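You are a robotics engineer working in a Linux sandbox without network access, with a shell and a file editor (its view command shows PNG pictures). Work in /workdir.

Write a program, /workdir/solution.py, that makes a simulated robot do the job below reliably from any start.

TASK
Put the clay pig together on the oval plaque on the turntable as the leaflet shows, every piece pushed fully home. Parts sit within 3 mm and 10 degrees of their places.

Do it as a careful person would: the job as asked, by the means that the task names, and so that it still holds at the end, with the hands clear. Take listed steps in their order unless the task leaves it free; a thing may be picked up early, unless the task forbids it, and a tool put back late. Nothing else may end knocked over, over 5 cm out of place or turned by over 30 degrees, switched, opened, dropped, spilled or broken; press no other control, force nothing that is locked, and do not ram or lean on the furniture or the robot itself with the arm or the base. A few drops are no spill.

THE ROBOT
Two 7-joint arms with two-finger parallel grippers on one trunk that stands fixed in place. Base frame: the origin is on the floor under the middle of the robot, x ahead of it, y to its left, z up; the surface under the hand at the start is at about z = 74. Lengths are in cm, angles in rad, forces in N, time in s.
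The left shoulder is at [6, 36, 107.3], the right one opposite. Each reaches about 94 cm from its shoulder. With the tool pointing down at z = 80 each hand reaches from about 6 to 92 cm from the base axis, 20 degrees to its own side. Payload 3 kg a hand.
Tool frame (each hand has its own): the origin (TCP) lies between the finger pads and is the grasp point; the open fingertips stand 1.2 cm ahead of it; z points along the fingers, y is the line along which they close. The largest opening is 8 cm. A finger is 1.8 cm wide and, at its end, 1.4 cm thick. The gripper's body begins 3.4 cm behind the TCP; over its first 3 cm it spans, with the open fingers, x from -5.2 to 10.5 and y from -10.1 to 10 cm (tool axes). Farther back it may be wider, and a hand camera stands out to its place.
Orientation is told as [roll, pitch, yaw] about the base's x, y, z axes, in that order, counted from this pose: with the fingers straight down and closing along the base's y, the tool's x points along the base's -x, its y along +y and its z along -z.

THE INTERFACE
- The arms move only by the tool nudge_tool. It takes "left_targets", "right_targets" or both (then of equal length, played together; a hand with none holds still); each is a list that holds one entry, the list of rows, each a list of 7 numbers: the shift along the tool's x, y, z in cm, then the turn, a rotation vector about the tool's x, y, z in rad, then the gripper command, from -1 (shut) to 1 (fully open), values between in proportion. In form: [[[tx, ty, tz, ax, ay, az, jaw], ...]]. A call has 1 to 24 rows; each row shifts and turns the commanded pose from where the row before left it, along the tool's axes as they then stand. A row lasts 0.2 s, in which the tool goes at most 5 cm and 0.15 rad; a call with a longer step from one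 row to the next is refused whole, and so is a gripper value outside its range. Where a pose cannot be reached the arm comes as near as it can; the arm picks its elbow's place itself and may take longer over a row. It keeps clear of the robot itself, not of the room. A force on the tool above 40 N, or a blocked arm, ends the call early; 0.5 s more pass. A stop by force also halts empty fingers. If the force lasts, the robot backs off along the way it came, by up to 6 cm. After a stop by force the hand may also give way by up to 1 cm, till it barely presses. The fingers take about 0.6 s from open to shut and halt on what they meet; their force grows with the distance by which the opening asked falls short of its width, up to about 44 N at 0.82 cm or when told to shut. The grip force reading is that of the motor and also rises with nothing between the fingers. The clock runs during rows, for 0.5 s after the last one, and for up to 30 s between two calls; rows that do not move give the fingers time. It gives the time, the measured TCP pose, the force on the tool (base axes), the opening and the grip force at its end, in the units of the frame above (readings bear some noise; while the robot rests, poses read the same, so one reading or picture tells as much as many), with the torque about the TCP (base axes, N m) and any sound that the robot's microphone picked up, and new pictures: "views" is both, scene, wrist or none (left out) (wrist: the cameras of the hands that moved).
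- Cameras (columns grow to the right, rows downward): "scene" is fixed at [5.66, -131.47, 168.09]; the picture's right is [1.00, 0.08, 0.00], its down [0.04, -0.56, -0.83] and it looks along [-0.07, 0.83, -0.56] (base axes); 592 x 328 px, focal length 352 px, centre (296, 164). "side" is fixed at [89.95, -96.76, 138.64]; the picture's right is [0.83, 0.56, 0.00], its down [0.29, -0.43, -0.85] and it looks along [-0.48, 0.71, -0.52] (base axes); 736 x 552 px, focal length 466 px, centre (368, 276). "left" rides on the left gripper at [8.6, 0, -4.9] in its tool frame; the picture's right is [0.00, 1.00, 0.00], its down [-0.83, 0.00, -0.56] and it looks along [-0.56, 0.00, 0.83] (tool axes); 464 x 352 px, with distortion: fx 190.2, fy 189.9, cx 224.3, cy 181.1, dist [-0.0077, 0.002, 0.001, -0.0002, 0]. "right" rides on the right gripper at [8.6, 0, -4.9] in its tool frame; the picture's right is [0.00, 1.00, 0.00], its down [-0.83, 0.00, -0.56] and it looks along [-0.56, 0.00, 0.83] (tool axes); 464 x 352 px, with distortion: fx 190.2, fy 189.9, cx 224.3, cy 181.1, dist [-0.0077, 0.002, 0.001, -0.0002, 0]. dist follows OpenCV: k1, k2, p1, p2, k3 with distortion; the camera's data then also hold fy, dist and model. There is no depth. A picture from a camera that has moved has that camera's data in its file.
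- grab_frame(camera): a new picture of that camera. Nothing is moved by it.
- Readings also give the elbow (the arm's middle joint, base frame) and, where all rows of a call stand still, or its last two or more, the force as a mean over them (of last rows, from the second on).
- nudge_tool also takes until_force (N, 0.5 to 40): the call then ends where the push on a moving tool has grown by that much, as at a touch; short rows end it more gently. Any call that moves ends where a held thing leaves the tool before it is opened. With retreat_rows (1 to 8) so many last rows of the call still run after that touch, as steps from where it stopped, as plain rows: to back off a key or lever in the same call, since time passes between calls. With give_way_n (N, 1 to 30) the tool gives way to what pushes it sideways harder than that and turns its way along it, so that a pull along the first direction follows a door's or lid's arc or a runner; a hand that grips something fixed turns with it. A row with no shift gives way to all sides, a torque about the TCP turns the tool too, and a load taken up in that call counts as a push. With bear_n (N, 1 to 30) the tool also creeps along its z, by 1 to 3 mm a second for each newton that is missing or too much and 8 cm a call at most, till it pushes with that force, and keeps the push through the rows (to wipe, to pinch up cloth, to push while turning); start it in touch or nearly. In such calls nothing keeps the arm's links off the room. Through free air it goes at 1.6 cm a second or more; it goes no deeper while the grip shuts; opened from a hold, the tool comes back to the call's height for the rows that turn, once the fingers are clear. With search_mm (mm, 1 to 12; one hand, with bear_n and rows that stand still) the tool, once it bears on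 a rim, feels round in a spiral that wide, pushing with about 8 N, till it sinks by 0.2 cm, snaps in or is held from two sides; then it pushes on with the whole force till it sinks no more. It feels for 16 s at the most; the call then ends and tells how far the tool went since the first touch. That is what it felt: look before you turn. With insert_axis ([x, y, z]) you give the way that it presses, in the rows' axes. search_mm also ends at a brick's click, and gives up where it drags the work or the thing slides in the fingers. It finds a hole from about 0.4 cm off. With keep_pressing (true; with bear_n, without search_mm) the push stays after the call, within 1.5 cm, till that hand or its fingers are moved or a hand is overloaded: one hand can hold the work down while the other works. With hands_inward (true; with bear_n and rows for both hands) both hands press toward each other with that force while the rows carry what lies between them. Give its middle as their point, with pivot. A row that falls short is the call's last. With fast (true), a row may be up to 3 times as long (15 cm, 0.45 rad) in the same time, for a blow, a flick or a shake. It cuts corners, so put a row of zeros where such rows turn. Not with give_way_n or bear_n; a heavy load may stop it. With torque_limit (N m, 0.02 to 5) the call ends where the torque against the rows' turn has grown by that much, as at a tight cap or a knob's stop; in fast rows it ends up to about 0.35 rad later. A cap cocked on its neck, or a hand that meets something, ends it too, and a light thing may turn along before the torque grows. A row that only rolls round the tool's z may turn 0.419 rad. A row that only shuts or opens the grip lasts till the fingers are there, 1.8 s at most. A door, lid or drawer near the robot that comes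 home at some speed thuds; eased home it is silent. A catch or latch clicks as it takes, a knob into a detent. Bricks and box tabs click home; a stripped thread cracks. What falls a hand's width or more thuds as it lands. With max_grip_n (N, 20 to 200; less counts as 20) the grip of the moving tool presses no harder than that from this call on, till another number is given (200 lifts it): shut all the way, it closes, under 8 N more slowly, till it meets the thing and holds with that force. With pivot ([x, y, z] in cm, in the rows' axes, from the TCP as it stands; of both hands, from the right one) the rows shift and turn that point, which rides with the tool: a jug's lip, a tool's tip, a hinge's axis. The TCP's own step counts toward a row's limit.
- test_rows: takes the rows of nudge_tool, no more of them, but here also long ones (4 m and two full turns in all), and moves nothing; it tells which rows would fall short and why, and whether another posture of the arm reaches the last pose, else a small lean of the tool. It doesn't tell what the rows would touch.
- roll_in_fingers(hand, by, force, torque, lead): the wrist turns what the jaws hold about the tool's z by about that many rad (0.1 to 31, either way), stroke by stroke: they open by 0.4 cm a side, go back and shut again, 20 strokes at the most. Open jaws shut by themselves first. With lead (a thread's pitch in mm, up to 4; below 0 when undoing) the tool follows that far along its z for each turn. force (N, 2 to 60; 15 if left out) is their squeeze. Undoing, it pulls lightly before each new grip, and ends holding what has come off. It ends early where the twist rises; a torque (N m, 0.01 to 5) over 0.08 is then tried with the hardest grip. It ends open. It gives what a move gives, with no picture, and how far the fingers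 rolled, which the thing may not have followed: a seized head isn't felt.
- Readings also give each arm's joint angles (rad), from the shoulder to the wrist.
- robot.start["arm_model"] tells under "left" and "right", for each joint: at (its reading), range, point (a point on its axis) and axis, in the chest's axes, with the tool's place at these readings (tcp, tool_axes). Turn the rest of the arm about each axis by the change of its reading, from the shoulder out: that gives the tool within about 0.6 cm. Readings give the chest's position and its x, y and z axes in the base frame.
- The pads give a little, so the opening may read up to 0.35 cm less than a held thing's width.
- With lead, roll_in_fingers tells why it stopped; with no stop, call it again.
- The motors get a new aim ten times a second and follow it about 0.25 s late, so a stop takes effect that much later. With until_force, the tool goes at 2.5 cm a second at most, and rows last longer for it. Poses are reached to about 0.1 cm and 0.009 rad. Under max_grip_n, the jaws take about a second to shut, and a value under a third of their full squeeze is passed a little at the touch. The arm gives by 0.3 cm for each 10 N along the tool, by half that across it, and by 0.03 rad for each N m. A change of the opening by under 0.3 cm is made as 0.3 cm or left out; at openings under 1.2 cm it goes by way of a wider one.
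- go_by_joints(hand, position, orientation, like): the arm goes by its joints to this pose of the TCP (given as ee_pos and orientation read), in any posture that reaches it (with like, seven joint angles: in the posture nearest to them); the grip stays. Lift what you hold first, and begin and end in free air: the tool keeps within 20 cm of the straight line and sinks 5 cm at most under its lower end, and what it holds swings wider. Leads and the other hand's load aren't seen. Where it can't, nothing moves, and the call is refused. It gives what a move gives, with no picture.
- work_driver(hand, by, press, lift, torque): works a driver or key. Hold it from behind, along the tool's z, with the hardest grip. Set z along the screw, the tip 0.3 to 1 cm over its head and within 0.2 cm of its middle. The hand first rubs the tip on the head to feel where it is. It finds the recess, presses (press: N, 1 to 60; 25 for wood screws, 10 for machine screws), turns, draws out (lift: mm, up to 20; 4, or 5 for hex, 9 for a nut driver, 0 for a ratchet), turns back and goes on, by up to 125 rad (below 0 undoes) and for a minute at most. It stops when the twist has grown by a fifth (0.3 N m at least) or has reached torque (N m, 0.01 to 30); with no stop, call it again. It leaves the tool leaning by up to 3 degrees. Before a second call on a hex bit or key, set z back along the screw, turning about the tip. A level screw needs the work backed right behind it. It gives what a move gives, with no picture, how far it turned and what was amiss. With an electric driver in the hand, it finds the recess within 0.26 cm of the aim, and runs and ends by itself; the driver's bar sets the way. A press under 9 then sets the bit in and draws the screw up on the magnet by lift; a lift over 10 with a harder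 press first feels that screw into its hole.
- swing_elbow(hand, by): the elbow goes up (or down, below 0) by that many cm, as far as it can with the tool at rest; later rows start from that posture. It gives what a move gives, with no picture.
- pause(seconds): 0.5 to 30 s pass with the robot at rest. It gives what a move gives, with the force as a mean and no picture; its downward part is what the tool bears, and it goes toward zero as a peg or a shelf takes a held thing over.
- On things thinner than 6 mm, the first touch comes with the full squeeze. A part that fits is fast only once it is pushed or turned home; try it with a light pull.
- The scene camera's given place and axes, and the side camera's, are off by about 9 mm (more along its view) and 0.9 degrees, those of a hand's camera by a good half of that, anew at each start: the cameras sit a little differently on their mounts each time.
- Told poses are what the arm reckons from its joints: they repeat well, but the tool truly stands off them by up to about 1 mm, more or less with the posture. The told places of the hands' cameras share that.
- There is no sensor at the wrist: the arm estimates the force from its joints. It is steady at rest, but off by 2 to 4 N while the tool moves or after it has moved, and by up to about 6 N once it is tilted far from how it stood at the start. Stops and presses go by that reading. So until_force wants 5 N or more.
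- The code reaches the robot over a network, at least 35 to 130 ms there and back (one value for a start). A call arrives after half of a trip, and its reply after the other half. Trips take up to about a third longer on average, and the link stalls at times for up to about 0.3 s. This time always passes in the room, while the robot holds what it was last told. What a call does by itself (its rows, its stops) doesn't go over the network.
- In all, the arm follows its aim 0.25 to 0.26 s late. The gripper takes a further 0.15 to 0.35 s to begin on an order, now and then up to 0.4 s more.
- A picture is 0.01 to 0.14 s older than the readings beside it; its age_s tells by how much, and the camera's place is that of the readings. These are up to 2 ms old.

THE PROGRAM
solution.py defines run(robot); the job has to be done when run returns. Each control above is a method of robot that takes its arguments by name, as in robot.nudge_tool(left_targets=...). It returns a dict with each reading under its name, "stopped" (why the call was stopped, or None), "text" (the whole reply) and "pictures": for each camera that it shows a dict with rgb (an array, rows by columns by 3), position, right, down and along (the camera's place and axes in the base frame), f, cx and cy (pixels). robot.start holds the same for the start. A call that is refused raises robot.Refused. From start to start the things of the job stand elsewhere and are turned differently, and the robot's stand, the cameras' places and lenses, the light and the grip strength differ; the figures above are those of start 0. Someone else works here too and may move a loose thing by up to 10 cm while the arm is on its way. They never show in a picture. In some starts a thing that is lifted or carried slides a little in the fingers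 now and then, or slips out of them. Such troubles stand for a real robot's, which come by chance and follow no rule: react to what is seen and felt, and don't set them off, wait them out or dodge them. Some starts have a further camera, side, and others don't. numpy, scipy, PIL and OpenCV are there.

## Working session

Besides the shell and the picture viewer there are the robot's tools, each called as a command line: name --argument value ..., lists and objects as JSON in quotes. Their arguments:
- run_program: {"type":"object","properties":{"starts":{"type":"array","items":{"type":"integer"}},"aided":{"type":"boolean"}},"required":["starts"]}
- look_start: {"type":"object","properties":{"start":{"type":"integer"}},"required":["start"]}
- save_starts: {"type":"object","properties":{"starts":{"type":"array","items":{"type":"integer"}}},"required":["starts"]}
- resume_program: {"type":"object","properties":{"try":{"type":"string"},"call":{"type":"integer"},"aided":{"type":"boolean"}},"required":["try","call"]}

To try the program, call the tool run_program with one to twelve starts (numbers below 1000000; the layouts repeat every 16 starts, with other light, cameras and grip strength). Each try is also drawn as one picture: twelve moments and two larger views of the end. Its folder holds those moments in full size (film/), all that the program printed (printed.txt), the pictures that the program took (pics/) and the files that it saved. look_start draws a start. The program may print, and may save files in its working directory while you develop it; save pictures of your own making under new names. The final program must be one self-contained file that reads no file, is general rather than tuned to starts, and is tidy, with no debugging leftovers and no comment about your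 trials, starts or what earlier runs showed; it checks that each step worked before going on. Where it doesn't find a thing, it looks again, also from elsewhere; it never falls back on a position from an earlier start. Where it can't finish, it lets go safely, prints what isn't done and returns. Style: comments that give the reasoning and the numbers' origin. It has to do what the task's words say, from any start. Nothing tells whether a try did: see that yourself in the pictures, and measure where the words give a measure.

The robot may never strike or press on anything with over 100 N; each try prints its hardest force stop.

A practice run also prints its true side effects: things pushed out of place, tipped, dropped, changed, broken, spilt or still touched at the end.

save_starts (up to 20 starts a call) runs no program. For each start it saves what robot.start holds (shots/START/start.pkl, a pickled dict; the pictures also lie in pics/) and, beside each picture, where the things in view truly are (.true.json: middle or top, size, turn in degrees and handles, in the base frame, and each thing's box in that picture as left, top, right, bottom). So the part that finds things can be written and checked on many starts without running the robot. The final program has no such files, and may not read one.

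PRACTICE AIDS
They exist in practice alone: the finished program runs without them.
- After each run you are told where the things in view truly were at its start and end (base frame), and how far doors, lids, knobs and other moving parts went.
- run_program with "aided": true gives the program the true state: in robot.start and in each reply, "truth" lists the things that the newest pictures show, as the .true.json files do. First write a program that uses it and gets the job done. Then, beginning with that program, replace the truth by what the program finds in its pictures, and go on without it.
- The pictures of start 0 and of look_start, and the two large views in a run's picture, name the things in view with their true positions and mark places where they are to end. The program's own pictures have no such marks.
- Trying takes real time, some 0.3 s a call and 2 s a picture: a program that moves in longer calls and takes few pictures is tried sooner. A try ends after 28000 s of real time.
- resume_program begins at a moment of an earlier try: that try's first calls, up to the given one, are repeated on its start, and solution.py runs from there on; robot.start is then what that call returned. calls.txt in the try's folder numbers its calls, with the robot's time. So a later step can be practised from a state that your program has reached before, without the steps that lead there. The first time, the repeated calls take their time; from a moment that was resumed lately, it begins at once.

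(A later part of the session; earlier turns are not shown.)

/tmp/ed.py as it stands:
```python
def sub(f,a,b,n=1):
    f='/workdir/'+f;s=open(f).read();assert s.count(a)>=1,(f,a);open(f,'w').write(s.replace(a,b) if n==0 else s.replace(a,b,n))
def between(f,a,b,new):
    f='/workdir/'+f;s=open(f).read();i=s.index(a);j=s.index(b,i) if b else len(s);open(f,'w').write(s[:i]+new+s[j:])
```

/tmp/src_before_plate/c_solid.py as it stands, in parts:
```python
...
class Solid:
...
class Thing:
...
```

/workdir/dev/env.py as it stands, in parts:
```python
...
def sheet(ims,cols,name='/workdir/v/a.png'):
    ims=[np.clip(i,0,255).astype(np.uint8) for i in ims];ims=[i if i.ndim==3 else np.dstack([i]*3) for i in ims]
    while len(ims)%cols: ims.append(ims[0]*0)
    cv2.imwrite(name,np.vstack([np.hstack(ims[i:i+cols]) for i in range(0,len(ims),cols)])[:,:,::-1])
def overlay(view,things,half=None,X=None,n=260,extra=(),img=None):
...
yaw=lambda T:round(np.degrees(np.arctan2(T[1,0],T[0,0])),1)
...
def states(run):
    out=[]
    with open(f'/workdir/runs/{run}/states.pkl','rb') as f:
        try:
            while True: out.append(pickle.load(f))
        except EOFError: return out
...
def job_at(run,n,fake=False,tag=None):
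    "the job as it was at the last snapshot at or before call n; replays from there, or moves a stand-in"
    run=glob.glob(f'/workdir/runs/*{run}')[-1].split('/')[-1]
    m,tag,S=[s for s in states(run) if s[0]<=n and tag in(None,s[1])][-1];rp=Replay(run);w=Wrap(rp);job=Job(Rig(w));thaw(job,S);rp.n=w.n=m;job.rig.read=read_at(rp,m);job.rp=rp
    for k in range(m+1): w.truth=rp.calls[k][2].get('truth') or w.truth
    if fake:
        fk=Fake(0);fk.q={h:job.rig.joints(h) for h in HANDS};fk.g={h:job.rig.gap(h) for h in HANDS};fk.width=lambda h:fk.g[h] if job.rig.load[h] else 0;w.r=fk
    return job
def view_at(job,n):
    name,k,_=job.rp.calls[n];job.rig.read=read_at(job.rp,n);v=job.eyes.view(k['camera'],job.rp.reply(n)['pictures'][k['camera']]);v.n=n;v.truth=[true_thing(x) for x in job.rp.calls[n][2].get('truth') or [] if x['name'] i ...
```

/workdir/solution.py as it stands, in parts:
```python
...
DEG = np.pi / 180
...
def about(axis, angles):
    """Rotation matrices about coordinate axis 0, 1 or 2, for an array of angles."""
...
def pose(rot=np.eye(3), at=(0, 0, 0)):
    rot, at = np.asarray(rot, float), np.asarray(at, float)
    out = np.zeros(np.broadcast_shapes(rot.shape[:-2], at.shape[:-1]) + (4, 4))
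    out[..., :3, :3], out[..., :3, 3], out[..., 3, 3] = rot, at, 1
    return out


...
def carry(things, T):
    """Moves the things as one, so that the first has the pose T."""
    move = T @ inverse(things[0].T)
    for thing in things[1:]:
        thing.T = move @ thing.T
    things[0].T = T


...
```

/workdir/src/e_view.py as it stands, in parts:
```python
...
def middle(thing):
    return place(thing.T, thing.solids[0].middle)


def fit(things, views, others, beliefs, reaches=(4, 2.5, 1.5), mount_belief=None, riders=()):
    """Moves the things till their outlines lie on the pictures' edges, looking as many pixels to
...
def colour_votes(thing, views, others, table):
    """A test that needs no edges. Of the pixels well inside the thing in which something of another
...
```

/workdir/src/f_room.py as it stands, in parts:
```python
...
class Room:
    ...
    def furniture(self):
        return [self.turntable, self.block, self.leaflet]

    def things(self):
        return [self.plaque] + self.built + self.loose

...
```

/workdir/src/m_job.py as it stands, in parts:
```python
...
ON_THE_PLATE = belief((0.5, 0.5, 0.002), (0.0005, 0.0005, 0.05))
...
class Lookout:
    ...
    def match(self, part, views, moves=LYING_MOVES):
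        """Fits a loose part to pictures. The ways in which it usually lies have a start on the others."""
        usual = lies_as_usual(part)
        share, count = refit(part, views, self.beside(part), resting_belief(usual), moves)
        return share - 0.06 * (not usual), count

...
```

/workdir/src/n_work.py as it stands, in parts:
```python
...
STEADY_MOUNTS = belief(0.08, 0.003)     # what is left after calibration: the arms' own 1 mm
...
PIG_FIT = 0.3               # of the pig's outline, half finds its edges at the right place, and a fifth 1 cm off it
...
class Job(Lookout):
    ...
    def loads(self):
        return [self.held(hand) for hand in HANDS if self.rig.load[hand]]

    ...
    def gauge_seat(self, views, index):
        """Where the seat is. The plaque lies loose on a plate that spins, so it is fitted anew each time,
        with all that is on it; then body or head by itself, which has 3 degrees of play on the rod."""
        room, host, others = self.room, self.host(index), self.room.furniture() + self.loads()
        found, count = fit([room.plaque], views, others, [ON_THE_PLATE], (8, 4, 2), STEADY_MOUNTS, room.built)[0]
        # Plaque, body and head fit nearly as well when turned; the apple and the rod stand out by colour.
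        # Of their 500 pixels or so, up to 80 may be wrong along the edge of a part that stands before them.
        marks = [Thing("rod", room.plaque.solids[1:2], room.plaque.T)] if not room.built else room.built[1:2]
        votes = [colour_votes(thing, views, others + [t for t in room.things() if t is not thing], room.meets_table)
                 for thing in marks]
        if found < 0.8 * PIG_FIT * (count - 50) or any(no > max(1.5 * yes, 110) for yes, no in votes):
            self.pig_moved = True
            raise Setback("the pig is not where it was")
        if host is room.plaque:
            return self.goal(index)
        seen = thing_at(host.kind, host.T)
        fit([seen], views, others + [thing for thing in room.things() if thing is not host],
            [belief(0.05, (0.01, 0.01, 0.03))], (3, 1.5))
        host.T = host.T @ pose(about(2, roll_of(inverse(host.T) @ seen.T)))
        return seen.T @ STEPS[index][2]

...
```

```bash
cd /workdir; export OPENBLAS_NUM_THREADS=1; cat > dev/t_alarm4.py <<'E'
exec(open('/workdir/dev/env.py').read())
ims=[]
for n in (420,448):
    job=job_at('035_start2007',n,tag='gauge');views=[view_at(job,n+1),view_at(job,n+2)];room=job.room
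    others=room.furniture()+job.loads()
    found,count=fit([room.plaque],views,others,[ON_THE_PLATE],(8,4,2),STEADY_MOUNTS,room.built)[0]
    votes=[colour_votes(t,views,others+[x for x in room.things() if x is not t],room.meets_table) for t in room.built[1:2]]
    print(n,found,count,0.8*PIG_FIT*(count-50),votes,[colour_votes(room.built[1],[v],others+[x for x in room.things() if x is not room.built[1]],room.meets_table) for v in views])
    ims+=[overlay(v,[room.plaque]+room.built,10,middle(room.built[0]),330,others) for v in views]
sheet(ims,4)
E
python3 dev/t_alarm4.py; grep -n "def colour_votes" -A32 src/*.py | cut -d- -f3-
```

```text
420 384.4874423639831 923.0 209.51999999999998 [array([109.65, 165.35])] [array([109.65, 165.35]), array([0., 0.])]
448 365.418880232497 921.0 209.04 [array([ 98.89, 210.11])] [array([ 98.89, 210.11]), array([0., 0.])]
src/e_view.py:254:def colour_votes(thing, views, others, table):
    """A test that needs no edges. Of the pixels well inside the thing in which something of another
    colour would show without it (a hole, a peg, the table), how many show it and how many do not."""
    solid, votes = thing.solids[0], np.zeros(2)
    core = Thing("", [Solid(solid.middle + (solid.points - solid.middle) * 0.75, solid.colour)], thing.T)
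    for view in views:
        rim, eye = view.project(core.solids[0].points, thing.T), view.T[:3, 3]
        stride = max(1.0, view.scale(middle(thing)) / FINEST)
        low, high = np.maximum(rim.min(0), 3), np.minimum(rim.max(0), view.size - 4)
        pixels = grid(*[np.arange(a, b, stride) for a, b in zip(low, high)])
        if not len(pixels):
            continue
        rays = view.rays(pixels)
        far, behind = first_hits(view.screens + list(others), eye, rays)
        inside = (first_hits([core], eye, rays)[0] < far) & (first_hits([thing], eye, rays)[1] == solid.colour)
        behind[(behind == "") & table(eye, rays)] = "wood"
        pale = np.isin(behind, ("clay", "cream", "white"))
        telling = inside & (np.isin(behind, ("wood", "dark", "red")) if solid.colour == "clay" else pale)
        if telling.any():
            light, *tint = tones(view.sample(pixels))
            like = looks_like(solid.colour, light, *tint)
            like *= np.where(behind == "dark", step((light - np.median(light[inside]) + 0.4) / 0.1), 1)
            votes += like[telling].sum(), (1 - like[telling]).sum()
    return votes
```

View /workdir/v/a.png

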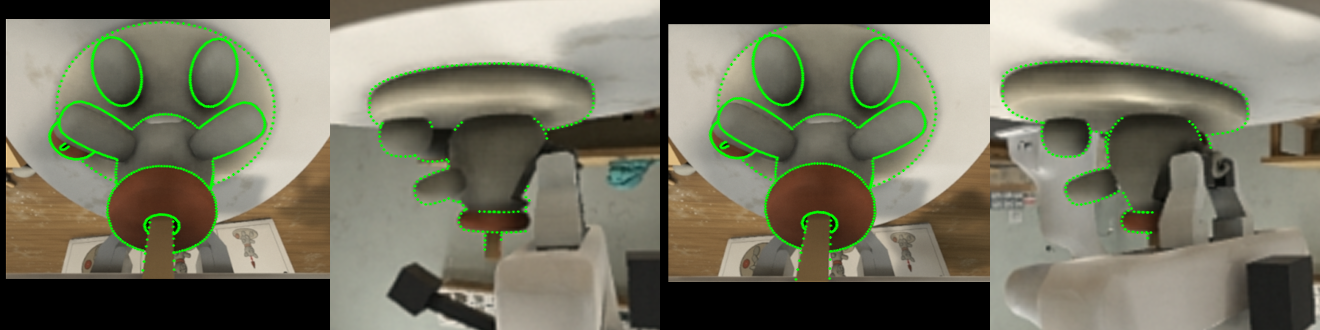

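```bash
cd /workdir; export OPENBLAS_NUM_THREADS=1; cat dev/t_alarm3.py; grep -c "the pig is not where" runs/0{28,29,30,31,32,34,35}_*/log.txt | grep -v ":0" | tr '\n' ' '
```

```text
exec(open('/workdir/dev/env.py').read())
for run,n,ns in (('031_start114',300,(302,305,309)),('031_start127',319,None),('031_start116',202,None),('031_start116',506,None),('031_start127',370,None)):
    job=job_at(run,n,tag='advance');rp=job.rp
    if not ns: ns=[k for k in range(n,n+13) if rp.calls[k][0]=='grab_frame'][:3]
    V=[view_at(job,k) for k in ns];T0=job.room.plaque.T;c=time.time();ok=job.locate_pig(V)
    t=[x for v in V for x in v.truth if x.kind=='plaque'][0]
    print(run,ns,ok,'was',(T0-t.T)[:2,3].round(2),yaw(T0),'now',(job.room.plaque.T-t.T)[:2,3].round(2),yaw(job.room.plaque.T),'true',yaw(t.T),round(time.time()-c,1))
runs/028_start80/log.txt:1 runs/031_start105/log.txt:1 runs/031_start114/log.txt:1 runs/031_start116/log.txt:1 runs/031_start127/log.txt:1 runs/032_start134/log.txt:1 runs/035_start2007/log.txt:2 
```

```bash
cd /workdir; export OPENBLAS_NUM_THREADS=1; cat > dev/t_alarm5.py <<'E'
exec(open('/workdir/dev/env.py').read())
import re
def swollen(t): s=t.solids[0];return Thing('',[Solid(s.middle+(s.points-s.middle)*1.35,s.colour)],t.T)
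def test(run,n,tag):
    job=job_at(run,n,tag='gauge');n=job.rp.n;views=[view_at(job,k) for k in (n+1,n+2) if job.rp.calls[k][0]=='grab_frame'];room=job.room
    if len(room.built)<5 or not views: return
    others=room.furniture()+job.loads()
    found,count=fit([room.plaque],views,others,[ON_THE_PLATE],(8,4,2),STEADY_MOUNTS,room.built)[0]
    t=room.built[1];rest=[x for x in room.things() if x is not t]
    a=colour_votes(t,views,others+rest,room.meets_table);b=colour_votes(t,views,others+[swollen(x) if x.kind=='arm' else x for x in rest],room.meets_table)
    tr=[x for v in views for x in v.truth if x.kind in('plaque','body')]
    return (tag,run,n,len(room.built),'fit',round(found/(0.8*PIG_FIT*(count-50)),2),a.round(),b.round(),'yaw err',round(yaw(room.plaque.T)-yaw(tr[0].T)) if tr else None)
for d in sorted(glob.glob('/workdir/runs/0[23][0-9]_*')):
    run=d.split('/')[-1]
    if not os.path.exists(d+'/states.pkl') or run<'027': continue
    L=open(d+'/log.txt').read().split('\n')
    for i,l in enumerate(L):
        if 'the pig is not where' in l:
            n=int(re.match(r'#(\d+)',[x for x in L[:i] if x.startswith('#')][-1])[1])
            try: print(test(run,n,'ALARM'))
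            except Exception as e: print(run,repr(e))
out=[]
for d in sorted(glob.glob('/workdir/runs/035_*')):
    run=d.split('/')[-1]
    for s in [s for s in states(run) if s[1]=='gauge' and len(s[2]['built'])>=5][::4]:
        r=test(run,s[0],'ok');out+=[r] if r else []
print(len(out));[print(r) for r in sorted(out,key=lambda r:-r[6][1])[:8]]
E
sed -i '1a import os' dev/t_alarm5.py; timeout 560 python3 dev/t_alarm5.py
```

```text
('ALARM', '028_start80', 704, 10, 'fit', np.float64(1.89), array([212.,   0.]), array([212.,   0.]), 'yaw err', 0)
('ALARM', '031_start105', 489, 7, 'fit', np.float64(2.2), array([49., 74.]), array([0., 0.]), 'yaw err', 0)
None
None
None
('ALARM', '032_start134', 600, 11, 'fit', np.float64(0.88), array([0., 0.]), array([0., 0.]), 'yaw err', -1)
('ALARM', '035_start2007', 420, 7, 'fit', np.float64(1.84), array([110., 165.]), array([43.,  0.]), 'yaw err', -1)
('ALARM', '035_start2007', 448, 7, 'fit', np.float64(1.75), array([ 99., 210.]), array([69.,  0.]), 'yaw err', -1)
130
('ok', '035_start2007', 414, 7, 'fit', np.float64(1.97), array([292., 166.]), array([208.,   0.]), 'yaw err', -1)
('ok', '035_start2007', 442, 7, 'fit', np.float64(2.25), array([495., 138.]), array([445.,   0.]), 'yaw err', -1)
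('ok', '035_start2011', 430, 7, 'fit', np.float64(1.97), array([521.,  40.]), array([435.,   0.]), 'yaw err', 0)
('ok', '035_start2008', 301, 5, 'fit', np.float64(2.77), array([999.,  33.]), array([997.,  33.]), 'yaw err', 0)
('ok', '035_start2027', 428, 7, 'fit', np.float64(2.08), array([559.,  24.]), array([433.,   0.]), 'yaw err', 0)
('ok', '035_start2004', 570, 9, 'fit', np.float64(2.22), array([476.,  23.]), array([378.,   2.]), 'yaw err', 2)
('ok', '035_start2000', 631, 9, 'fit', np.float64(2.22), array([416.,  18.]), array([339.,   1.]), 'yaw err', 0)
('ok', '035_start2000', 643, 9, 'fit', np.float64(2.05), array([407.,  18.]), array([313.,   1.]), 'yaw err', 0)
```

```bash
cd /workdir; export OPENBLAS_NUM_THREADS=1; python3 - <<'E'
exec(open('dev/ed.py').read())
sub('src/e_view.py','def colour_votes(thing','''def scaled(thing, factor):
    """The thing's main solid, that much larger or smaller about its middle."""
    solid = thing.solids[0]
    return Thing("", [Solid(solid.middle + (solid.points - solid.middle) * factor, solid.colour)], thing.T)


def colour_votes(thing''')
sub('src/e_view.py','''    solid, votes = thing.solids[0], np.zeros(2)
    core = Thing("", [Solid(solid.middle + (solid.points - solid.middle) * 0.75, solid.colour)], thing.T)
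''','''    solid, core, votes = thing.solids[0], scaled(thing, 0.75), np.zeros(2)
''')
sub('src/n_work.py','''        marks = [Thing("rod", room.plaque.solids[1:2], room.plaque.T)] if not room.built else room.built[1:2]
        votes = [colour_votes(thing, views, others + [t for t in room.things() if t is not thing], room.meets_table)
                 for thing in marks]
''','''        # An arm's tip has 3 mm of play and so may hide more than that; it counts as that much thicker.
        marks = [Thing("rod", room.plaque.solids[1:2], room.plaque.T)] if not room.built else room.built[1:2]
        screens = [scaled(thing, 1.35) if thing.kind == "arm" else thing for thing in room.things()]
        votes = [colour_votes(thing, views, others + [t for t in screens if t is not thing], room.meets_table)
                 for thing in marks]
''')
E
cat > dev/t_alarm6.py <<'E'
exec(open('/workdir/dev/env.py').read())
for run,n,i in (('035_start2007',420,7),('035_start2007',448,7),('035_start2011',430,7),('035_start2004',570,9),('035_start2008',301,5),('035_start2008',80,0)):
    job=job_at(run,n,tag='gauge');n=job.rp.n;views=[view_at(job,k) for k in (n+1,n+2)];i=len(job.room.built);c=time.time()
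    try: print(run,n,i,job.gauge_seat(views,i)[:3,3].round(2),round(time.time()-c,2))
    except Setback as e: print(run,n,'ALARM')
    if i>4:
        room=job.room;carry([room.plaque]+room.built,room.plaque.T@pose(about(2,35*DEG)))
        try: job.gauge_seat(views,i);print('   turned 35: passed, yaw',yaw(room.plaque.T))
        except Setback as e: print('   turned 35: alarm')
E
python3 dev/t_alarm6.py; (timeout 400 python3 dev/t_off.py 3); grep -h "Step\|Traceback\|^END" runs/000_off3_/log.txt; ./build_final; python3 -c "import solution; print(solution.run)"; python3 -m pyflakes solution.py 2>&1 | head -5; awk 'length>125' solution.py | wc -l; cp solution.py bak/final_036.py; cp -r src bak/src_036; diff bak/final_033.py solution.py | grep -c '^[<>]'
```

```text
035_start2007 420 7 [63.88  4.93 84.21] 0.69
   turned 35: alarm
035_start2007 448 7 [63.81  5.09 84.22] 0.67
   turned 35: alarm
035_start2011 430 7 [58.63  0.02 84.2 ] 0.66
   turned 35: alarm
035_start2004 570 9 [65.66 18.15 91.07] 0.87
   turned 35: alarm
035_start2008 301 5 [59.72 -8.35 85.85] 0.53
   turned 35: alarm
035_start2008 73 0 [ 61.34 -10.01  82.23] 0.31
END 13 890 154
<function run at 0x7efd4554f2e0>
python3.13: No module named pyflakes
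0
41
```

run_program --starts '[3008,3009,3011,3012,3013,3014,3015,3017,3018,3019,3021,3022]'

```text
start 3008: the program ran to its end; ended at 1473 s after 842 calls; force stops 0; side effects: none; picture: runs/036_start3008/film.png
truly, at the start (base frame, cm): clay arm middle [47.9, -26.5, 76.0], turned -102.0 degrees; clay arm middle [75.4, -32.4, 75.7], turned 146.0 degrees; curly clay tail middle [80.6, -3.2, 75.6], turned -108.0 degrees; clay pig body middle [72.1, 23.0, 77.6], turned -90.0 degrees; clay collar middle [73.7, 15.0, 75.4], turned 116.0 degrees; clay snout middle [51.3, -22.8, 76.2], turned 179.0 degrees; pointed clay hat middle [52.6, -29.5, 76.9], turned -30.0 degrees; clay ear middle [76.0, -39.6, 75.5], turned 125.0 degrees; clay ear middle [75.7, -36.0, 75.5], turned 17.0 degrees; clay pig head middle [72.1, 34.0, 77.2], turned -90.0 degrees; clay trotter middle [56.5, 40.8, 75.9], turned 61.0 degrees; clay trotter middle [79.7, 8.4, 75.9], turned -107.0 degrees; clay apple middle [79.7, 37.9, 76.1], turned 115.0 degrees; dowel block middle [64.1, -28.0, 75.8], turned -90.0 degrees; oval clay plaque middle [65.1, 0.0, 85.9], turned -90.0 degrees; figure turntable plate middle [65.1, 0.0, 80.3], turned to 0.0 degrees (shut 0.0, open 360.0)
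truly, at the end (base frame, cm): clay arm middle [64.2, -2.2, 86.1], turned -47.0 degrees; clay arm middle [63.9, 2.5, 86.1], turned -136.0 degrees; curly clay tail middle [69.3, 0.4, 84.4], turned 118.0 degrees; clay pig body middle [66.2, 0.3, 85.0], turned -87.0 degrees; clay collar middle [66.3, 0.3, 88.3], turned 101.0 degrees; clay snout middle [63.7, 0.1, 91.0], turned -88.0 degrees; pointed clay hat middle [66.4, 0.2, 94.4], turned -86.0 degrees; clay ear middle [66.2, 2.9, 93.0], turned 92.0 degrees; clay ear middle [66.5, -2.5, 93.0], turned 92.0 degrees; clay pig head middle [66.4, 0.2, 91.2], turned -88.0 degrees; clay trotter middle [61.7, -2.6, 83.3], turned -87.0 degrees; clay trotter middle [61.4, 2.6, 83.3], turned -83.0 degrees; clay apple middle [65.4, -5.5, 83.5], turned -8.0 degrees; dowel block middle [64.1, -28.0, 75.8], turned -90.0 degrees
truly, parts that move: figure turntable plate turns from 0 (shut) to 360 (open) degrees: 0 at the start, -4.6 to 1 on the way, 0.1 at the end
Step 8: the tail is not where it was seen.
Step 10: the snout has shifted in the fingers.
The pig is together.

start 3009: the program ran to its end; ended at 1123 s after 696 calls; force stops 0; side effects: none; picture: runs/036_start3009/film.png
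truly, at the start (base frame, cm): clay arm middle [38.2, -18.0, 76.0], turned 19.0 degrees; clay arm middle [37.9, -29.8, 76.0], turned -118.0 degrees; curly clay tail middle [66.0, -35.6, 75.6], turned 40.0 degrees; clay pig body middle [62.1, 13.0, 77.6], turned -90.0 degrees; clay collar middle [41.4, 19.0, 75.4], turned 174.0 degrees; clay snout middle [43.8, -26.4, 76.2], turned 65.0 degrees; pointed clay hat middle [66.3, -27.9, 76.9], turned 149.0 degrees; clay ear middle [55.5, -51.2, 75.5], turned 56.0 degrees; clay ear middle [67.2, -32.0, 75.5], turned -85.0 degrees; clay pig head middle [62.1, 24.0, 77.2], turned -90.0 degrees; clay trotter middle [50.6, 18.6, 75.9], turned -37.0 degrees; clay trotter middle [36.0, 9.2, 75.1], turned -150.0 degrees; clay apple middle [56.1, 28.5, 76.1], turned 143.0 degrees; oval clay plaque middle [55.1, -10.0, 85.9], turned -90.0 degrees; figure turntable plate middle [55.1, -10.0, 80.3], turned to 0.0 degrees (shut 0.0, open 360.0); figure turntable middle [55.1, -10.0, 77.1], turned -90.0 degrees
truly, at the end (base frame, cm): clay arm middle [54.4, -7.3, 86.1], turned 7.0 degrees; clay arm middle [54.4, -12.1, 86.1], turned -52.0 degrees; curly clay tail middle [59.7, -9.8, 84.4], turned 91.0 degrees; clay pig body middle [56.6, -9.7, 85.0], turned -91.0 degrees; clay collar middle [56.6, -9.7, 88.3], turned 160.0 degrees; clay snout middle [54.0, -9.6, 91.0], turned 86.0 degrees; pointed clay hat middle [56.7, -9.8, 94.4], turned 116.0 degrees; clay ear middle [56.5, -12.4, 93.1], turned 76.0 degrees; clay ear middle [56.8, -7.1, 93.0], turned 86.0 degrees; clay pig head middle [56.7, -9.7, 91.2], turned -94.0 degrees; clay trotter middle [51.8, -12.5, 83.3], turned -90.0 degrees; clay trotter middle [51.8, -7.2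, 83.3], turned -92.0 degrees; clay apple middle [55.5, -15.5, 83.5], turned 132.0 degrees; dowel block middle [54.1, -38.0, 75.8], turned -90.0 degrees; oval clay plaque middle [55.4, -9.8, 85.9], turned -89.0 degrees; figure turntable plate middle [55.1, -10.0, 80.3], turned to 0.7 degrees (shut 0.0, open 360.0)
truly, parts that move: figure turntable plate turns from 0 (shut) to 360 (open) degrees: 0 at the start, -0.1 to 19.3 on the way, 0.7 at the end
Step 4: there is no free way.
The pig is together.

start 3011: the program ran to its end; ended at 1243 s after 720 calls; force stops 0; side effects: none; picture: runs/036_start3011/film.png
truly, at the start (base frame, cm): clay arm middle [60.9, -50.3, 75.7], turned 77.0 degrees; clay arm middle [62.5, -27.0, 75.7], turned -61.0 degrees; curly clay tail middle [68.1, -49.9, 75.6], turned 161.0 degrees; clay pig body middle [67.1, 13.0, 77.6], turned -90.0 degrees; clay collar middle [52.5, 28.9, 75.4], turned -89.0 degrees; clay snout middle [56.2, -52.4, 76.2], turned 110.0 degrees; pointed clay hat middle [47.7, -25.9, 76.9], turned 38.0 degrees; clay ear middle [73.3, -27.4, 75.5], turned 13.0 degrees; clay ear middle [47.0, -33.3, 75.5], turned -83.0 degrees; clay pig head middle [67.1, 24.0, 77.2], turned -90.0 degrees; clay trotter middle [76.5, 20.6, 75.9], turned -24.0 degrees; clay trotter middle [82.1, 4.9, 75.2], turned 115.0 degrees; clay apple middle [50.8, 7.3, 76.1], turned 6.0 degrees; oval clay plaque middle [60.1, -10.0, 85.9], turned -90.0 degrees; figure turntable plate middle [60.1, -10.0, 80.3], turned to 0.0 degrees (shut 0.0, open 360.0); dowel block middle [59.1, -38.0, 75.8], turned -90.0 degrees
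truly, at the end (base frame, cm): clay arm middle [59.4, -12.3, 86.1], turned -46.0 degrees; clay arm middle [59.0, -7.6, 86.1], turned -60.0 degrees; curly clay tail middle [64.5, -9.5, 84.4], turned 95.0 degrees; clay pig body middle [61.4, -9.7, 85.0], turned -85.0 degrees; clay collar middle [61.5, -9.7, 88.3], turned -77.0 degrees; clay snout middle [58.8, -9.8, 91.0], turned 91.0 degrees; pointed clay hat middle [61.4, -9.7, 94.4], turned 40.0 degrees; clay ear middle [61.4, -7.0, 93.0], turned 91.0 degrees; clay ear middle [61.5, -12.4, 93.0], turned 90.0 degrees; clay pig head middle [61.5, -9.7, 91.2], turned -89.0 degrees; clay trotter middle [56.9, -12.7, 83.3], turned -86.0 degrees; clay trotter middle [56.5, -7.5, 83.3], turned -86.0 degrees; clay apple middle [60.7, -15.5, 83.5], turned -150.0 degrees; dowel block middle [59.1, -38.0, 75.8], turned -90.0 degrees; oval clay plaque middle [60.3, -9.8, 85.9], turned -85.0 degrees; figure turntable plate middle [60.1, -10.0, 80.3], turned to 4.8 degrees (shut 0.0, open 360.0)
truly, parts that move: figure turntable plate turns from 0 (shut) to 360 (open) degrees: 0 at the start, -0.8 to 5 on the way, 4.8 at the end
Step 8: what looked like the tail is the ear.
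Step 8: what looked like the tail is the ear.
The pig is together.

start 3012: the program ran to its end; ended at 1292 s after 719 calls; force stops 0; side effects: none; picture: runs/036_start3012/film.png
truly, at the start (base frame, cm): clay arm middle [58.3, -26.4, 75.7], turned 98.0 degrees; clay arm middle [85.0, -22.2, 75.7], turned 12.0 degrees; curly clay tail middle [83.0, -26.7, 75.6], turned -39.0 degrees; clay pig body middle [77.1, 28.0, 77.6], turned -90.0 degrees; clay collar middle [85.0, 16.1, 75.4], turned -140.0 degrees; clay snout middle [87.0, 1.1, 75.3], turned -32.0 degrees; pointed clay hat middle [79.7, -17.5, 76.9], turned -99.0 degrees; clay ear middle [87.1, -15.3, 75.9], turned 33.0 degrees; clay ear middle [69.3, -36.5, 75.5], turned -31.0 degrees; clay pig head middle [77.1, 39.0, 77.2], turned -90.0 degrees; clay trotter middle [62.7, 37.2, 75.9], turned -116.0 degrees; clay trotter middle [65.0, 32.4, 75.9], turned -169.0 degrees; clay apple middle [55.5, 18.5, 76.1], turned 72.0 degrees; oval clay plaque middle [70.1, 5.0, 85.9], turned -90.0 degrees; figure turntable plate middle [70.1, 5.0, 80.3], turned to 0.0 degrees (shut 0.0, open 360.0); dowel block middle [69.1, -23.0, 75.8], turned -90.0 degrees
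truly, at the end (base frame, cm): clay arm middle [69.1, 3.3, 86.1], turned -38.0 degrees; clay arm middle [68.9, 8.0, 86.1], turned -137.0 degrees; curly clay tail middle [74.3, 5.9, 84.4], turned 82.0 degrees; clay pig body middle [71.2, 5.8, 85.0], turned -87.0 degrees; clay collar middle [71.2, 5.7, 88.3], turned -142.0 degrees; clay snout middle [68.6, 5.7, 91.0], turned 92.0 degrees; pointed clay hat middle [71.2, 5.8, 94.4], turned -147.0 degrees; clay ear middle [71.3, 3.1, 93.0], turned -90.0 degrees; clay ear middle [71.2, 8.5, 93.0], turned 92.0 degrees; clay pig head middle [71.3, 5.8, 91.2], turned -88.0 degrees; clay trotter middle [66.3, 8.1, 83.3], turned -87.0 degrees; clay trotter middle [66.6, 3.0, 83.3], turned -88.0 degrees; clay apple middle [70.3, 0.1, 83.5], turned 140.0 degrees
truly, parts that move: figure turntable plate turns from 0 (shut) to 360 (open) degrees: 0 at the start, -1.7 to 1.7 on the way, 0.4 at the end
The pig is together.

start 3013: the program ran to its end; ended at 1250 s after 732 calls; force stops 0; side effects: none; picture: runs/036_start3013/film.png
truly, at the start (base frame, cm): clay arm middle [54.7, -53.1, 75.7], turned -68.0 degrees; clay arm middle [68.2, -53.4, 75.7], turned 14.0 degrees; curly clay tail middle [76.5, -43.6, 75.6], turned 20.0 degrees; clay pig body middle [72.1, 13.0, 77.6], turned -90.0 degrees; clay collar middle [57.0, 24.9, 75.4], turned 60.0 degrees; clay snout middle [49.6, -25.9, 76.2], turned 108.0 degrees; pointed clay hat middle [60.3, -50.1, 76.9], turned 2.0 degrees; clay ear middle [54.3, -33.1, 75.5], turned -6.0 degrees; clay ear middle [74.9, -31.4, 75.5], turned 117.0 degrees; clay pig head middle [72.1, 24.0, 77.2], turned -90.0 degrees; clay trotter middle [75.9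, 3.5, 75.9], turned -151.0 degrees; clay trotter middle [50.9, 4.0, 75.9], turned 105.0 degrees; clay apple middle [64.9, 14.7, 76.1], turned 0.0 degrees; dowel block middle [64.1, -38.0, 75.8], turned -90.0 degrees; oval clay plaque middle [65.1, -10.0, 85.9], turned -90.0 degrees; figure turntable plate middle [65.1, -10.0, 80.3], turned to -0.0 degrees (shut 0.0, open 360.0)
truly, at the end (base frame, cm): clay arm middle [64.7, -7.7, 86.1], turned -120.0 degrees; clay arm middle [64.0, -12.3, 86.1], turned -49.0 degrees; curly clay tail middle [69.6, -10.7, 84.4], turned 82.0 degrees; clay pig body middle [66.5, -10.3, 85.0], turned -98.0 degrees; clay collar middle [66.6, -10.2, 88.3], turned 56.0 degrees; clay snout middle [64.0, -9.7, 91.0], turned -101.0 degrees; pointed clay hat middle [66.6, -10.3, 94.4], turned 14.0 degrees; clay ear middle [66.1, -12.9, 93.0], turned 76.0 degrees; clay ear middle [67.1, -7.6, 93.0], turned 78.0 degrees; clay pig head middle [66.6, -10.3, 91.2], turned -101.0 degrees; clay trotter middle [62.3, -6.9, 83.3], turned -99.0 degrees; clay trotter middle [61.4, -12.0, 83.3], turned -99.0 degrees; clay apple middle [64.4, -15.7, 83.5], turned 177.0 degrees; dowel block middle [64.1, -38.0, 75.8], turned -90.0 degrees; oval clay plaque middle [65.4, -10.1, 85.9], turned -100.0 degrees
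truly, parts that move: figure turntable plate turns from 0 (shut) to 360 (open) degrees: -0 at the start, -11.7 to 1.2 on the way, -9.7 at the end
Step 3: the trotter is not where it was seen.
Step 8: what looked like the tail is the ear.
Step 8: what looked like the tail is the ear.
The pig is together.

start 3014: the program ran to its end; ended at 1071 s after 638 calls; force stops 0; side effects: none; picture: runs/036_start3014/film.png
truly, at the start (base frame, cm): clay arm middle [77.7, -24.5, 75.7], turned -74.0 degrees; clay arm middle [71.0, -48.5, 75.7], turned -155.0 degrees; curly clay tail middle [48.9, -22.3, 75.6], turned 23.0 degrees; clay pig body middle [72.1, 18.0, 77.6], turned -90.0 degrees; clay collar middle [49.4, 18.0, 75.4], turned 58.0 degrees; clay snout middle [68.7, -22.6, 76.2], turned -30.0 degrees; pointed clay hat middle [77.9, -37.3, 76.9], turned -14.0 degrees; clay ear middle [64.9, -48.6, 75.5], turned 15.0 degrees; clay ear middle [53.4, -37.1, 75.5], turned 58.0 degrees; clay pig head middle [72.1, 29.0, 77.2], turned -90.0 degrees; clay trotter middle [62.1, 20.2, 75.9], turned -37.0 degrees; clay trotter middle [50.0, 26.2, 75.9], turned -55.0 degrees; clay apple middle [49.7, 32.2, 76.1], turned -108.0 degrees; oval clay plaque middle [65.1, -5.0, 85.9], turned -90.0 degrees; figure turntable plate middle [65.1, -5.0, 80.3], turned to -0.0 degrees (shut 0.0, open 360.0); figure turntable middle [65.1, -5.0, 77.1], turned -90.0 degrees
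truly, at the end (base frame, cm): clay arm middle [64.1, -2.8, 86.2], turned -131.0 degrees; clay arm middle [64.4, -7.6, 86.1], turned -38.0 degrees; curly clay tail middle [69.5, -4.9, 84.4], turned 99.0 degrees; clay pig body middle [66.4, -5.1, 85.0], turned -87.0 degrees; clay collar middle [66.5, -5.1, 88.3], turned 64.0 degrees; clay snout middle [63.9, -5.1, 91.0], turned 90.0 degrees; pointed clay hat middle [66.5, -5.0, 94.4], turned -57.0 degrees; clay ear middle [66.5, -7.7, 93.0], turned 91.0 degrees; clay ear middle [66.4, -2.3, 93.0], turned 92.0 degrees; clay pig head middle [66.5, -5.0, 91.2], turned -89.0 degrees; clay trotter middle [61.6, -2.6, 83.3], turned -89.0 degrees; clay trotter middle [61.8, -7.9, 83.3], turned -89.0 degrees; clay apple middle [65.5, -10.8, 83.5], turned -103.0 degrees; dowel block middle [64.1, -33.0, 75.8], turned -90.0 degrees
truly, parts that move: figure turntable plate turns from 0 (shut) to 360 (open) degrees: -0 at the start, -3.7 to 6.8 on the way, 2.8 at the end
The pig is together.

start 3015: the program ran to its end; ended at 1246 s after 720 calls; force stops 0; side effects: none; picture: runs/036_start3015/film.png
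truly, at the start (base frame, cm): clay arm middle [49.3, -15.7, 75.7], turned 2.0 degrees; clay arm middle [49.5, -34.8, 75.7], turned -104.0 degrees; curly clay tail middle [49.2, -24.1, 75.6], turned -34.0 degrees; clay pig body middle [67.1, 28.0, 77.6], turned -90.0 degrees; clay collar middle [75.0, 27.1, 75.4], turned -24.0 degrees; clay snout middle [63.9, -10.0, 76.2], turned 56.0 degrees; pointed clay hat middle [58.8, -13.4, 76.9], turned 176.0 degrees; clay ear middle [70.7, -20.1, 75.5], turned -45.0 degrees; clay ear middle [69.0, -16.1, 75.5], turned -179.0 degrees; clay pig head middle [67.1, 39.0, 77.2], turned -90.0 degrees; clay trotter middle [45.9, 19.4, 75.9], turned 84.0 degrees; clay trotter middle [54.4, 45.4, 75.9], turned -126.0 degrees; clay apple middle [73.4, 16.4, 76.1], turned 9.0 degrees; oval clay plaque middle [60.1, 5.0, 85.9], turned -90.0 degrees; figure turntable plate middle [60.1, 5.0, 80.3], turned to -0.0 degrees (shut 0.0, open 360.0); figure turntable middle [60.1, 5.0, 77.1], turned -90.0 degrees
truly, at the end (base frame, cm): clay arm middle [59.0, 7.6, 86.1], turned -130.0 degrees; clay arm middle [59.8, 2.9, 86.1], turned -31.0 degrees; curly clay tail middle [64.6, 6.1, 84.4], turned 111.0 degrees; clay pig body middle [61.6, 5.6, 85.0], turned -81.0 degrees; clay collar middle [61.6, 5.5, 88.3], turned -32.0 degrees; clay snout middle [59.0, 5.2, 91.0], turned 98.0 degrees; pointed clay hat middle [61.6, 5.6, 94.4], turned -176.0 degrees; clay ear middle [62.0, 2.9, 93.0], turned 98.0 degrees; clay ear middle [61.3, 8.3, 93.0], turned 97.0 degrees; clay pig head middle [61.7, 5.6, 91.2], turned -82.0 degrees; clay trotter middle [56.5, 7.3, 83.3], turned -82.0 degrees; clay trotter middle [57.3, 2.2, 83.3], turned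 -83.0 degrees; clay apple middle [61.4, -0.3, 83.5], turned -81.0 degrees; dowel block middle [59.1, -23.0, 75.8], turned -90.0 degrees; oval clay plaque middle [60.5, 5.4, 85.9], turned -80.0 degrees
truly, parts that move: figure turntable plate turns from 0 (shut) to 360 (open) degrees: -0 at the start, -0.1 to 11.1 on the way, 10.4 at the end
The pig is together.

start 3017: the program ran to its end; ended at 1239 s after 715 calls; force stops 0; side effects: none; picture: runs/036_start3017/film.png
truly, at the start (base frame, cm): clay arm middle [46.2, -42.0, 75.7], turned -178.0 degrees; clay arm middle [74.8, -33.6, 75.7], turned 156.0 degrees; curly clay tail middle [42.7, -40.1, 75.7], turned -139.0 degrees; clay pig body middle [67.1, 13.0, 77.6], turned -90.0 degrees; clay collar middle [43.9, 21.4, 75.4], turned 159.0 degrees; clay snout middle [51.3, -50.8, 76.2], turned -92.0 degrees; pointed clay hat middle [69.4, -39.2, 76.9], turned 59.0 degrees; clay ear middle [59.0, -48.3, 75.5], turned 148.0 degrees; clay ear middle [53.3, -26.6, 75.5], turned -112.0 degrees; clay pig head middle [67.1, 24.0, 77.2], turned -90.0 degrees; clay trotter middle [75.2, 25.7, 75.9], turned -107.0 degrees; clay trotter middle [42.7, 8.9, 75.6], turned 96.0 degrees; clay apple middle [72.2, 2.4, 76.1], turned -13.0 degrees; oval clay plaque middle [60.1, -10.0, 85.9], turned -90.0 degrees; dowel block middle [59.1, -38.0, 75.8], turned -90.0 degrees; figure turntable plate middle [60.1, -10.0, 80.3], turned to 0.0 degrees (shut 0.0, open 360.0)
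truly, at the end (base frame, cm): clay arm middle [58.9, -7.7, 86.1], turned -110.0 degrees; clay arm middle [59.5, -12.4, 86.1], turned -43.0 degrees; curly clay tail middle [64.4, -9.3, 84.4], turned 87.0 degrees; clay pig body middle [61.4, -9.8, 85.0], turned -82.0 degrees; clay collar middle [61.4, -9.7, 88.3], turned 161.0 degrees; clay snout middle [58.8, -10.0, 91.0], turned 96.0 degrees; pointed clay hat middle [61.5, -9.7, 94.4], turned 19.0 degrees; clay ear middle [61.7, -12.4, 93.0], turned 96.0 degrees; clay ear middle [61.2, -7.0, 93.0], turned 100.0 degrees; clay pig head middle [61.5, -9.7, 91.2], turned -84.0 degrees; clay trotter middle [57.0, -13.0, 83.3], turned -82.0 degrees; clay trotter middle [56.3, -7.8, 83.3], turned -81.0 degrees; clay apple middle [61.1, -15.6, 83.5], turned -119.0 degrees; dowel block middle [59.1, -38.0, 75.8], turned -90.0 degrees; oval clay plaque middle [60.2, -9.9, 85.9], turned -82.0 degrees; figure turntable plate middle [60.1, -10.0, 80.3], turned to 7.6 degrees (shut 0.0, open 360.0)
truly, parts that move: figure turntable plate turns from 0 (shut) to 360 (open) degrees: 0 at the start, -0.4 to 7.8 on the way, 7.6 at the end
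Step 10: the snout has shifted in the fingers.
The pig is together.

start 3018: the program ran to its end; ended at 1157 s after 686 calls; force stops 0; side effects: none; picture: runs/036_start3018/film.png
truly, at the start (base frame, cm): clay arm middle [59.0, -47.6, 75.7], turned -9.0 degrees; clay arm middle [74.1, -37.5, 75.7], turned -179.0 degrees; curly clay tail middle [73.9, -40.7, 75.6], turned -142.0 degrees; clay pig body middle [67.1, 18.0, 77.6], turned -90.0 degrees; clay collar middle [54.6, 38.1, 75.4], turned 13.0 degrees; clay snout middle [65.1, -46.8, 76.2], turned -18.0 degrees; pointed clay hat middle [76.1, -21.5, 76.9], turned 75.0 degrees; clay ear middle [68.8, -24.9, 75.5], turned 38.0 degrees; clay ear middle [75.9, -28.7, 75.5], turned -33.0 degrees; clay pig head middle [67.1, 29.0, 77.2], turned -90.0 degrees; clay trotter middle [47.1, 14.8, 75.9], turned -161.0 degrees; clay trotter middle [66.9, 11.1, 75.9], turned -127.0 degrees; clay apple middle [53.2, 10.9, 76.1], turned -69.0 degrees; dowel block middle [59.1, -33.0, 75.8], turned -90.0 degrees; oval clay plaque middle [60.1, -5.0, 85.9], turned -90.0 degrees; figure turntable plate middle [60.1, -5.0, 80.3], turned to 0.0 degrees (shut 0.0, open 360.0)
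truly, at the end (base frame, cm): clay arm middle [59.3, -1.9, 86.1], turned -142.0 degrees; clay arm middle [59.1, -6.6, 86.1], turned -42.0 degrees; curly clay tail middle [64.5, -4.5, 84.4], turned 98.0 degrees; clay pig body middle [61.4, -4.4, 85.0], turned -93.0 degrees; clay collar middle [61.5, -4.4, 88.3], turned 8.0 degrees; clay snout middle [58.9, -4.3, 91.0], turned 88.0 degrees; pointed clay hat middle [61.5, -4.4, 94.4], turned 28.0 degrees; clay ear middle [61.6, -1.7, 93.0], turned 88.0 degrees; clay ear middle [61.4, -7.0, 93.0], turned 88.0 degrees; clay pig head middle [61.5, -4.4, 91.2], turned -92.0 degrees; clay trotter middle [56.5, -6.8, 83.3], turned -92.0 degrees; clay trotter middle [56.8, -1.6, 83.3], turned -94.0 degrees; clay apple middle [60.0, -10.0, 83.5], turned 100.0 degrees; dowel block middle [59.1, -33.0, 75.8], turned -90.0 degrees; oval clay plaque middle [60.2, -4.3, 85.9], turned -92.0 degrees
truly, parts that move: figure turntable plate turns from 0 (shut) to 360 (open) degrees: 0 at the start, -2.2 to 2.4 on the way, -2.2 at the end
The pig is together.

start 3019: the program ran to its end; ended at 1207 s after 692 calls; force stops 0; side effects: none; picture: runs/036_start3019/film.png
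truly, at the start (base frame, cm): clay arm middle [44.5, -37.7, 75.7], turned -79.0 degrees; clay arm middle [59.0, -42.6, 75.7], turned 124.0 degrees; curly clay tail middle [63.5, -22.7, 75.6], turned 3.0 degrees; clay pig body middle [62.1, 23.0, 77.6], turned -90.0 degrees; clay collar middle [70.3, 27.7, 75.4], turned -63.0 degrees; clay snout middle [68.1, -13.2, 76.2], turned -17.0 degrees; pointed clay hat middle [42.0, -16.9, 76.9], turned -157.0 degrees; clay ear middle [71.2, -8.0, 75.5], turned -77.0 degrees; clay ear middle [64.0, -17.3, 75.5], turned 152.0 degrees; clay pig head middle [62.1, 34.0, 77.2], turned -90.0 degrees; clay trotter middle [48.5, 17.8, 75.9], turned 94.0 degrees; clay trotter middle [68.3, 40.3, 75.9], turned 147.0 degrees; clay apple middle [41.8, 18.8, 76.1], turned -101.0 degrees; oval clay plaque middle [55.1, 0.0, 85.9], turned -90.0 degrees; figure turntable plate middle [55.1, 0.0, 80.3], turned to 0.0 degrees (shut 0.0, open 360.0); dowel block middle [54.1, -28.0, 75.8], turned -90.0 degrees
truly, at the end (base frame, cm): clay arm middle [53.7, 2.2, 86.1], turned -105.0 degrees; clay arm middle [54.4, -2.5, 86.1], turned -32.0 degrees; curly clay tail middle [59.3, 0.6, 84.4], turned 99.0 degrees; clay pig body middle [56.2, 0.2, 85.0], turned -81.0 degrees; clay collar middle [56.2, 0.2, 88.3], turned -66.0 degrees; clay snout middle [53.7, 0.0, 91.0], turned -85.0 degrees; pointed clay hat middle [56.2, 0.2, 94.4], turned -154.0 degrees; clay ear middle [56.1, 2.9, 93.0], turned 94.0 degrees; clay ear middle [56.5, -2.4, 93.0], turned 94.0 degrees; clay pig head middle [56.3, 0.2, 91.2], turned -86.0 degrees; clay trotter middle [51.2, 2.2, 83.3], turned -81.0 degrees; clay trotter middle [51.9, -2.9, 83.3], turned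 -83.0 degrees; clay apple middle [55.8, -5.5, 83.5], turned 172.0 degrees; dowel block middle [54.1, -28.0, 75.8], turned -90.0 degrees
truly, parts that move: figure turntable plate turns from 0 (shut) to 360 (open) degrees: 0 at the start, -0.3 to 8.7 on the way, 7.7 at the end
The pig is together.

start 3021: the program ran to its end; ended at 1434 s after 829 calls; force stops 0; side effects: none; picture: runs/036_start3021/film.png
truly, at the start (base frame, cm): clay arm middle [66.7, -47.4, 75.7], turned -23.0 degrees; clay arm middle [44.6, -50.2, 75.7], turned -83.0 degrees; clay pig body middle [62.1, 13.0, 77.6], turned -90.0 degrees; clay collar middle [43.3, 9.4, 75.4], turned 12.0 degrees; clay snout middle [48.3, -50.6, 76.5], turned -129.0 degrees; pointed clay hat middle [41.9, -39.0, 75.8], turned -56.0 degrees; clay ear middle [39.7, -31.9, 75.5], turned -147.0 degrees; clay ear middle [50.4, -51.4, 75.5], turned 104.0 degrees; clay pig head middle [62.1, 24.0, 77.2], turned -90.0 degrees; clay trotter middle [45.8, 17.1, 75.9], turned 40.0 degrees; clay trotter middle [44.5, 24.0, 75.9], turned 83.0 degrees; clay apple middle [69.4, 3.7, 76.1], turned 67.0 degrees; dowel block middle [54.1, -38.0, 75.8], turned -90.0 degrees; oval clay plaque middle [55.1, -10.0, 85.9], turned -90.0 degrees; figure turntable plate middle [55.1, -10.0, 80.3], turned to -0.0 degrees (shut 0.0, open 360.0); figure turntable middle [55.1, -10.0, 77.1], turned -90.0 degrees
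truly, at the end (base frame, cm): clay arm middle [54.3, -7.7, 86.1], turned 43.0 degrees; clay arm middle [54.5, -12.4, 86.1], turned -48.0 degrees; curly clay tail middle [59.6, -9.8, 84.4], turned 81.0 degrees; clay pig body middle [56.5, -10.0, 85.0], turned -88.0 degrees; clay collar middle [56.6, -10.0, 88.3], turned 15.0 degrees; clay snout middle [54.0, -9.8, 91.0], turned 87.0 degrees; pointed clay hat middle [56.6, -10.0, 94.4], turned -113.0 degrees; clay ear middle [56.7, -7.3, 93.0], turned 87.0 degrees; clay ear middle [56.5, -12.7, 93.0], turned 88.0 degrees; clay pig head middle [56.7, -10.0, 91.2], turned -93.0 degrees; clay trotter middle [51.8, -12.7, 83.3], turned -90.0 degrees; clay trotter middle [51.7, -7.4, 83.3], turned -87.0 degrees; clay apple middle [55.5, -15.7, 83.5], turned -79.0 degrees; dowel block middle [54.1, -38.0, 75.8], turned -90.0 degrees; oval clay plaque middle [55.4, -10.0, 85.9], turned -89.0 degrees; figure turntable plate middle [55.1, -10.0, 80.3], turned to 2.0 degrees (shut 0.0, open 360.0)
truly, parts that move: figure turntable plate turns from 0 (shut) to 360 (open) degrees: -0 at the start, -40.4 to 2.3 on the way, 2 at the end; light switch rocker turns from -7 (shut) to 7 (open) degrees: 7 at the start, 7 to 7 on the way, 7 at the end
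Step 5: the arm is not where it was seen.
The pig is together.

start 3022: the program ran to its end; ended at 1226 s after 690 calls; force stops 0; side effects: none; picture: runs/036_start3022/film.png
truly, at the start (base frame, cm): clay arm middle [52.1, -28.1, 75.7], turned -114.0 degrees; clay arm middle [74.4, -29.4, 75.7], turned 154.0 degrees; curly clay tail middle [79.6, -32.9, 75.6], turned -29.0 degrees; clay pig body middle [72.1, 23.0, 77.6], turned -90.0 degrees; clay collar middle [49.8, 22.3, 75.4], turned -115.0 degrees; clay snout middle [50.1, -35.0, 76.2], turned -1.0 degrees; pointed clay hat middle [52.2, -19.0, 75.8], turned -103.0 degrees; clay ear middle [80.7, -6.2, 75.5], turned -79.0 degrees; clay ear middle [52.9, -23.8, 75.5], turned 71.0 degrees; clay pig head middle [72.1, 34.0, 77.2], turned -90.0 degrees; clay trotter middle [64.6, 27.7, 75.9], turned 49.0 degrees; clay trotter middle [58.9, 24.5, 75.9], turned 144.0 degrees; clay apple middle [62.8, 37.2, 76.1], turned 14.0 degrees; oval clay plaque middle [65.1, 0.0, 85.9], turned -90.0 degrees; figure turntable plate middle [65.1, 0.0, 80.3], turned to 0.0 degrees (shut 0.0, open 360.0); dowel block middle [64.1, -28.0, 75.8], turned -90.0 degrees
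truly, at the end (base frame, cm): clay arm middle [63.7, -1.9, 86.1], turned -44.0 degrees; clay arm middle [64.0, 2.8, 86.1], turned -142.0 degrees; curly clay tail middle [69.1, 0.2, 84.4], turned 87.0 degrees; clay pig body middle [66.0, 0.3, 85.0], turned -93.0 degrees; clay collar middle [66.1, 0.3, 88.3], turned -101.0 degrees; clay snout middle [63.5, 0.5, 91.0], turned -94.0 degrees; pointed clay hat middle [66.0, 0.3, 94.4], turned 15.0 degrees; clay ear middle [66.2, 3.0, 93.0], turned 83.0 degrees; clay ear middle [65.9, -2.3, 93.0], turned 86.0 degrees; clay pig head middle [66.1, 0.3, 91.2], turned -94.0 degrees; clay trotter middle [61.5, 3.2, 83.3], turned -94.0 degrees; clay trotter middle [61.1, -1.9, 83.3], turned -95.0 degrees; clay apple middle [64.5, -5.2, 83.5], turned -75.0 degrees; dowel block middle [64.1, -28.0, 75.8], turned -90.0 degrees
truly, parts that move: figure turntable plate turns from 0 (shut) to 360 (open) degrees: 0 at the start, -6 to 4.7 on the way, -5.5 at the end
Step 10: the snout is not where it was seen.
The pig is together.
```

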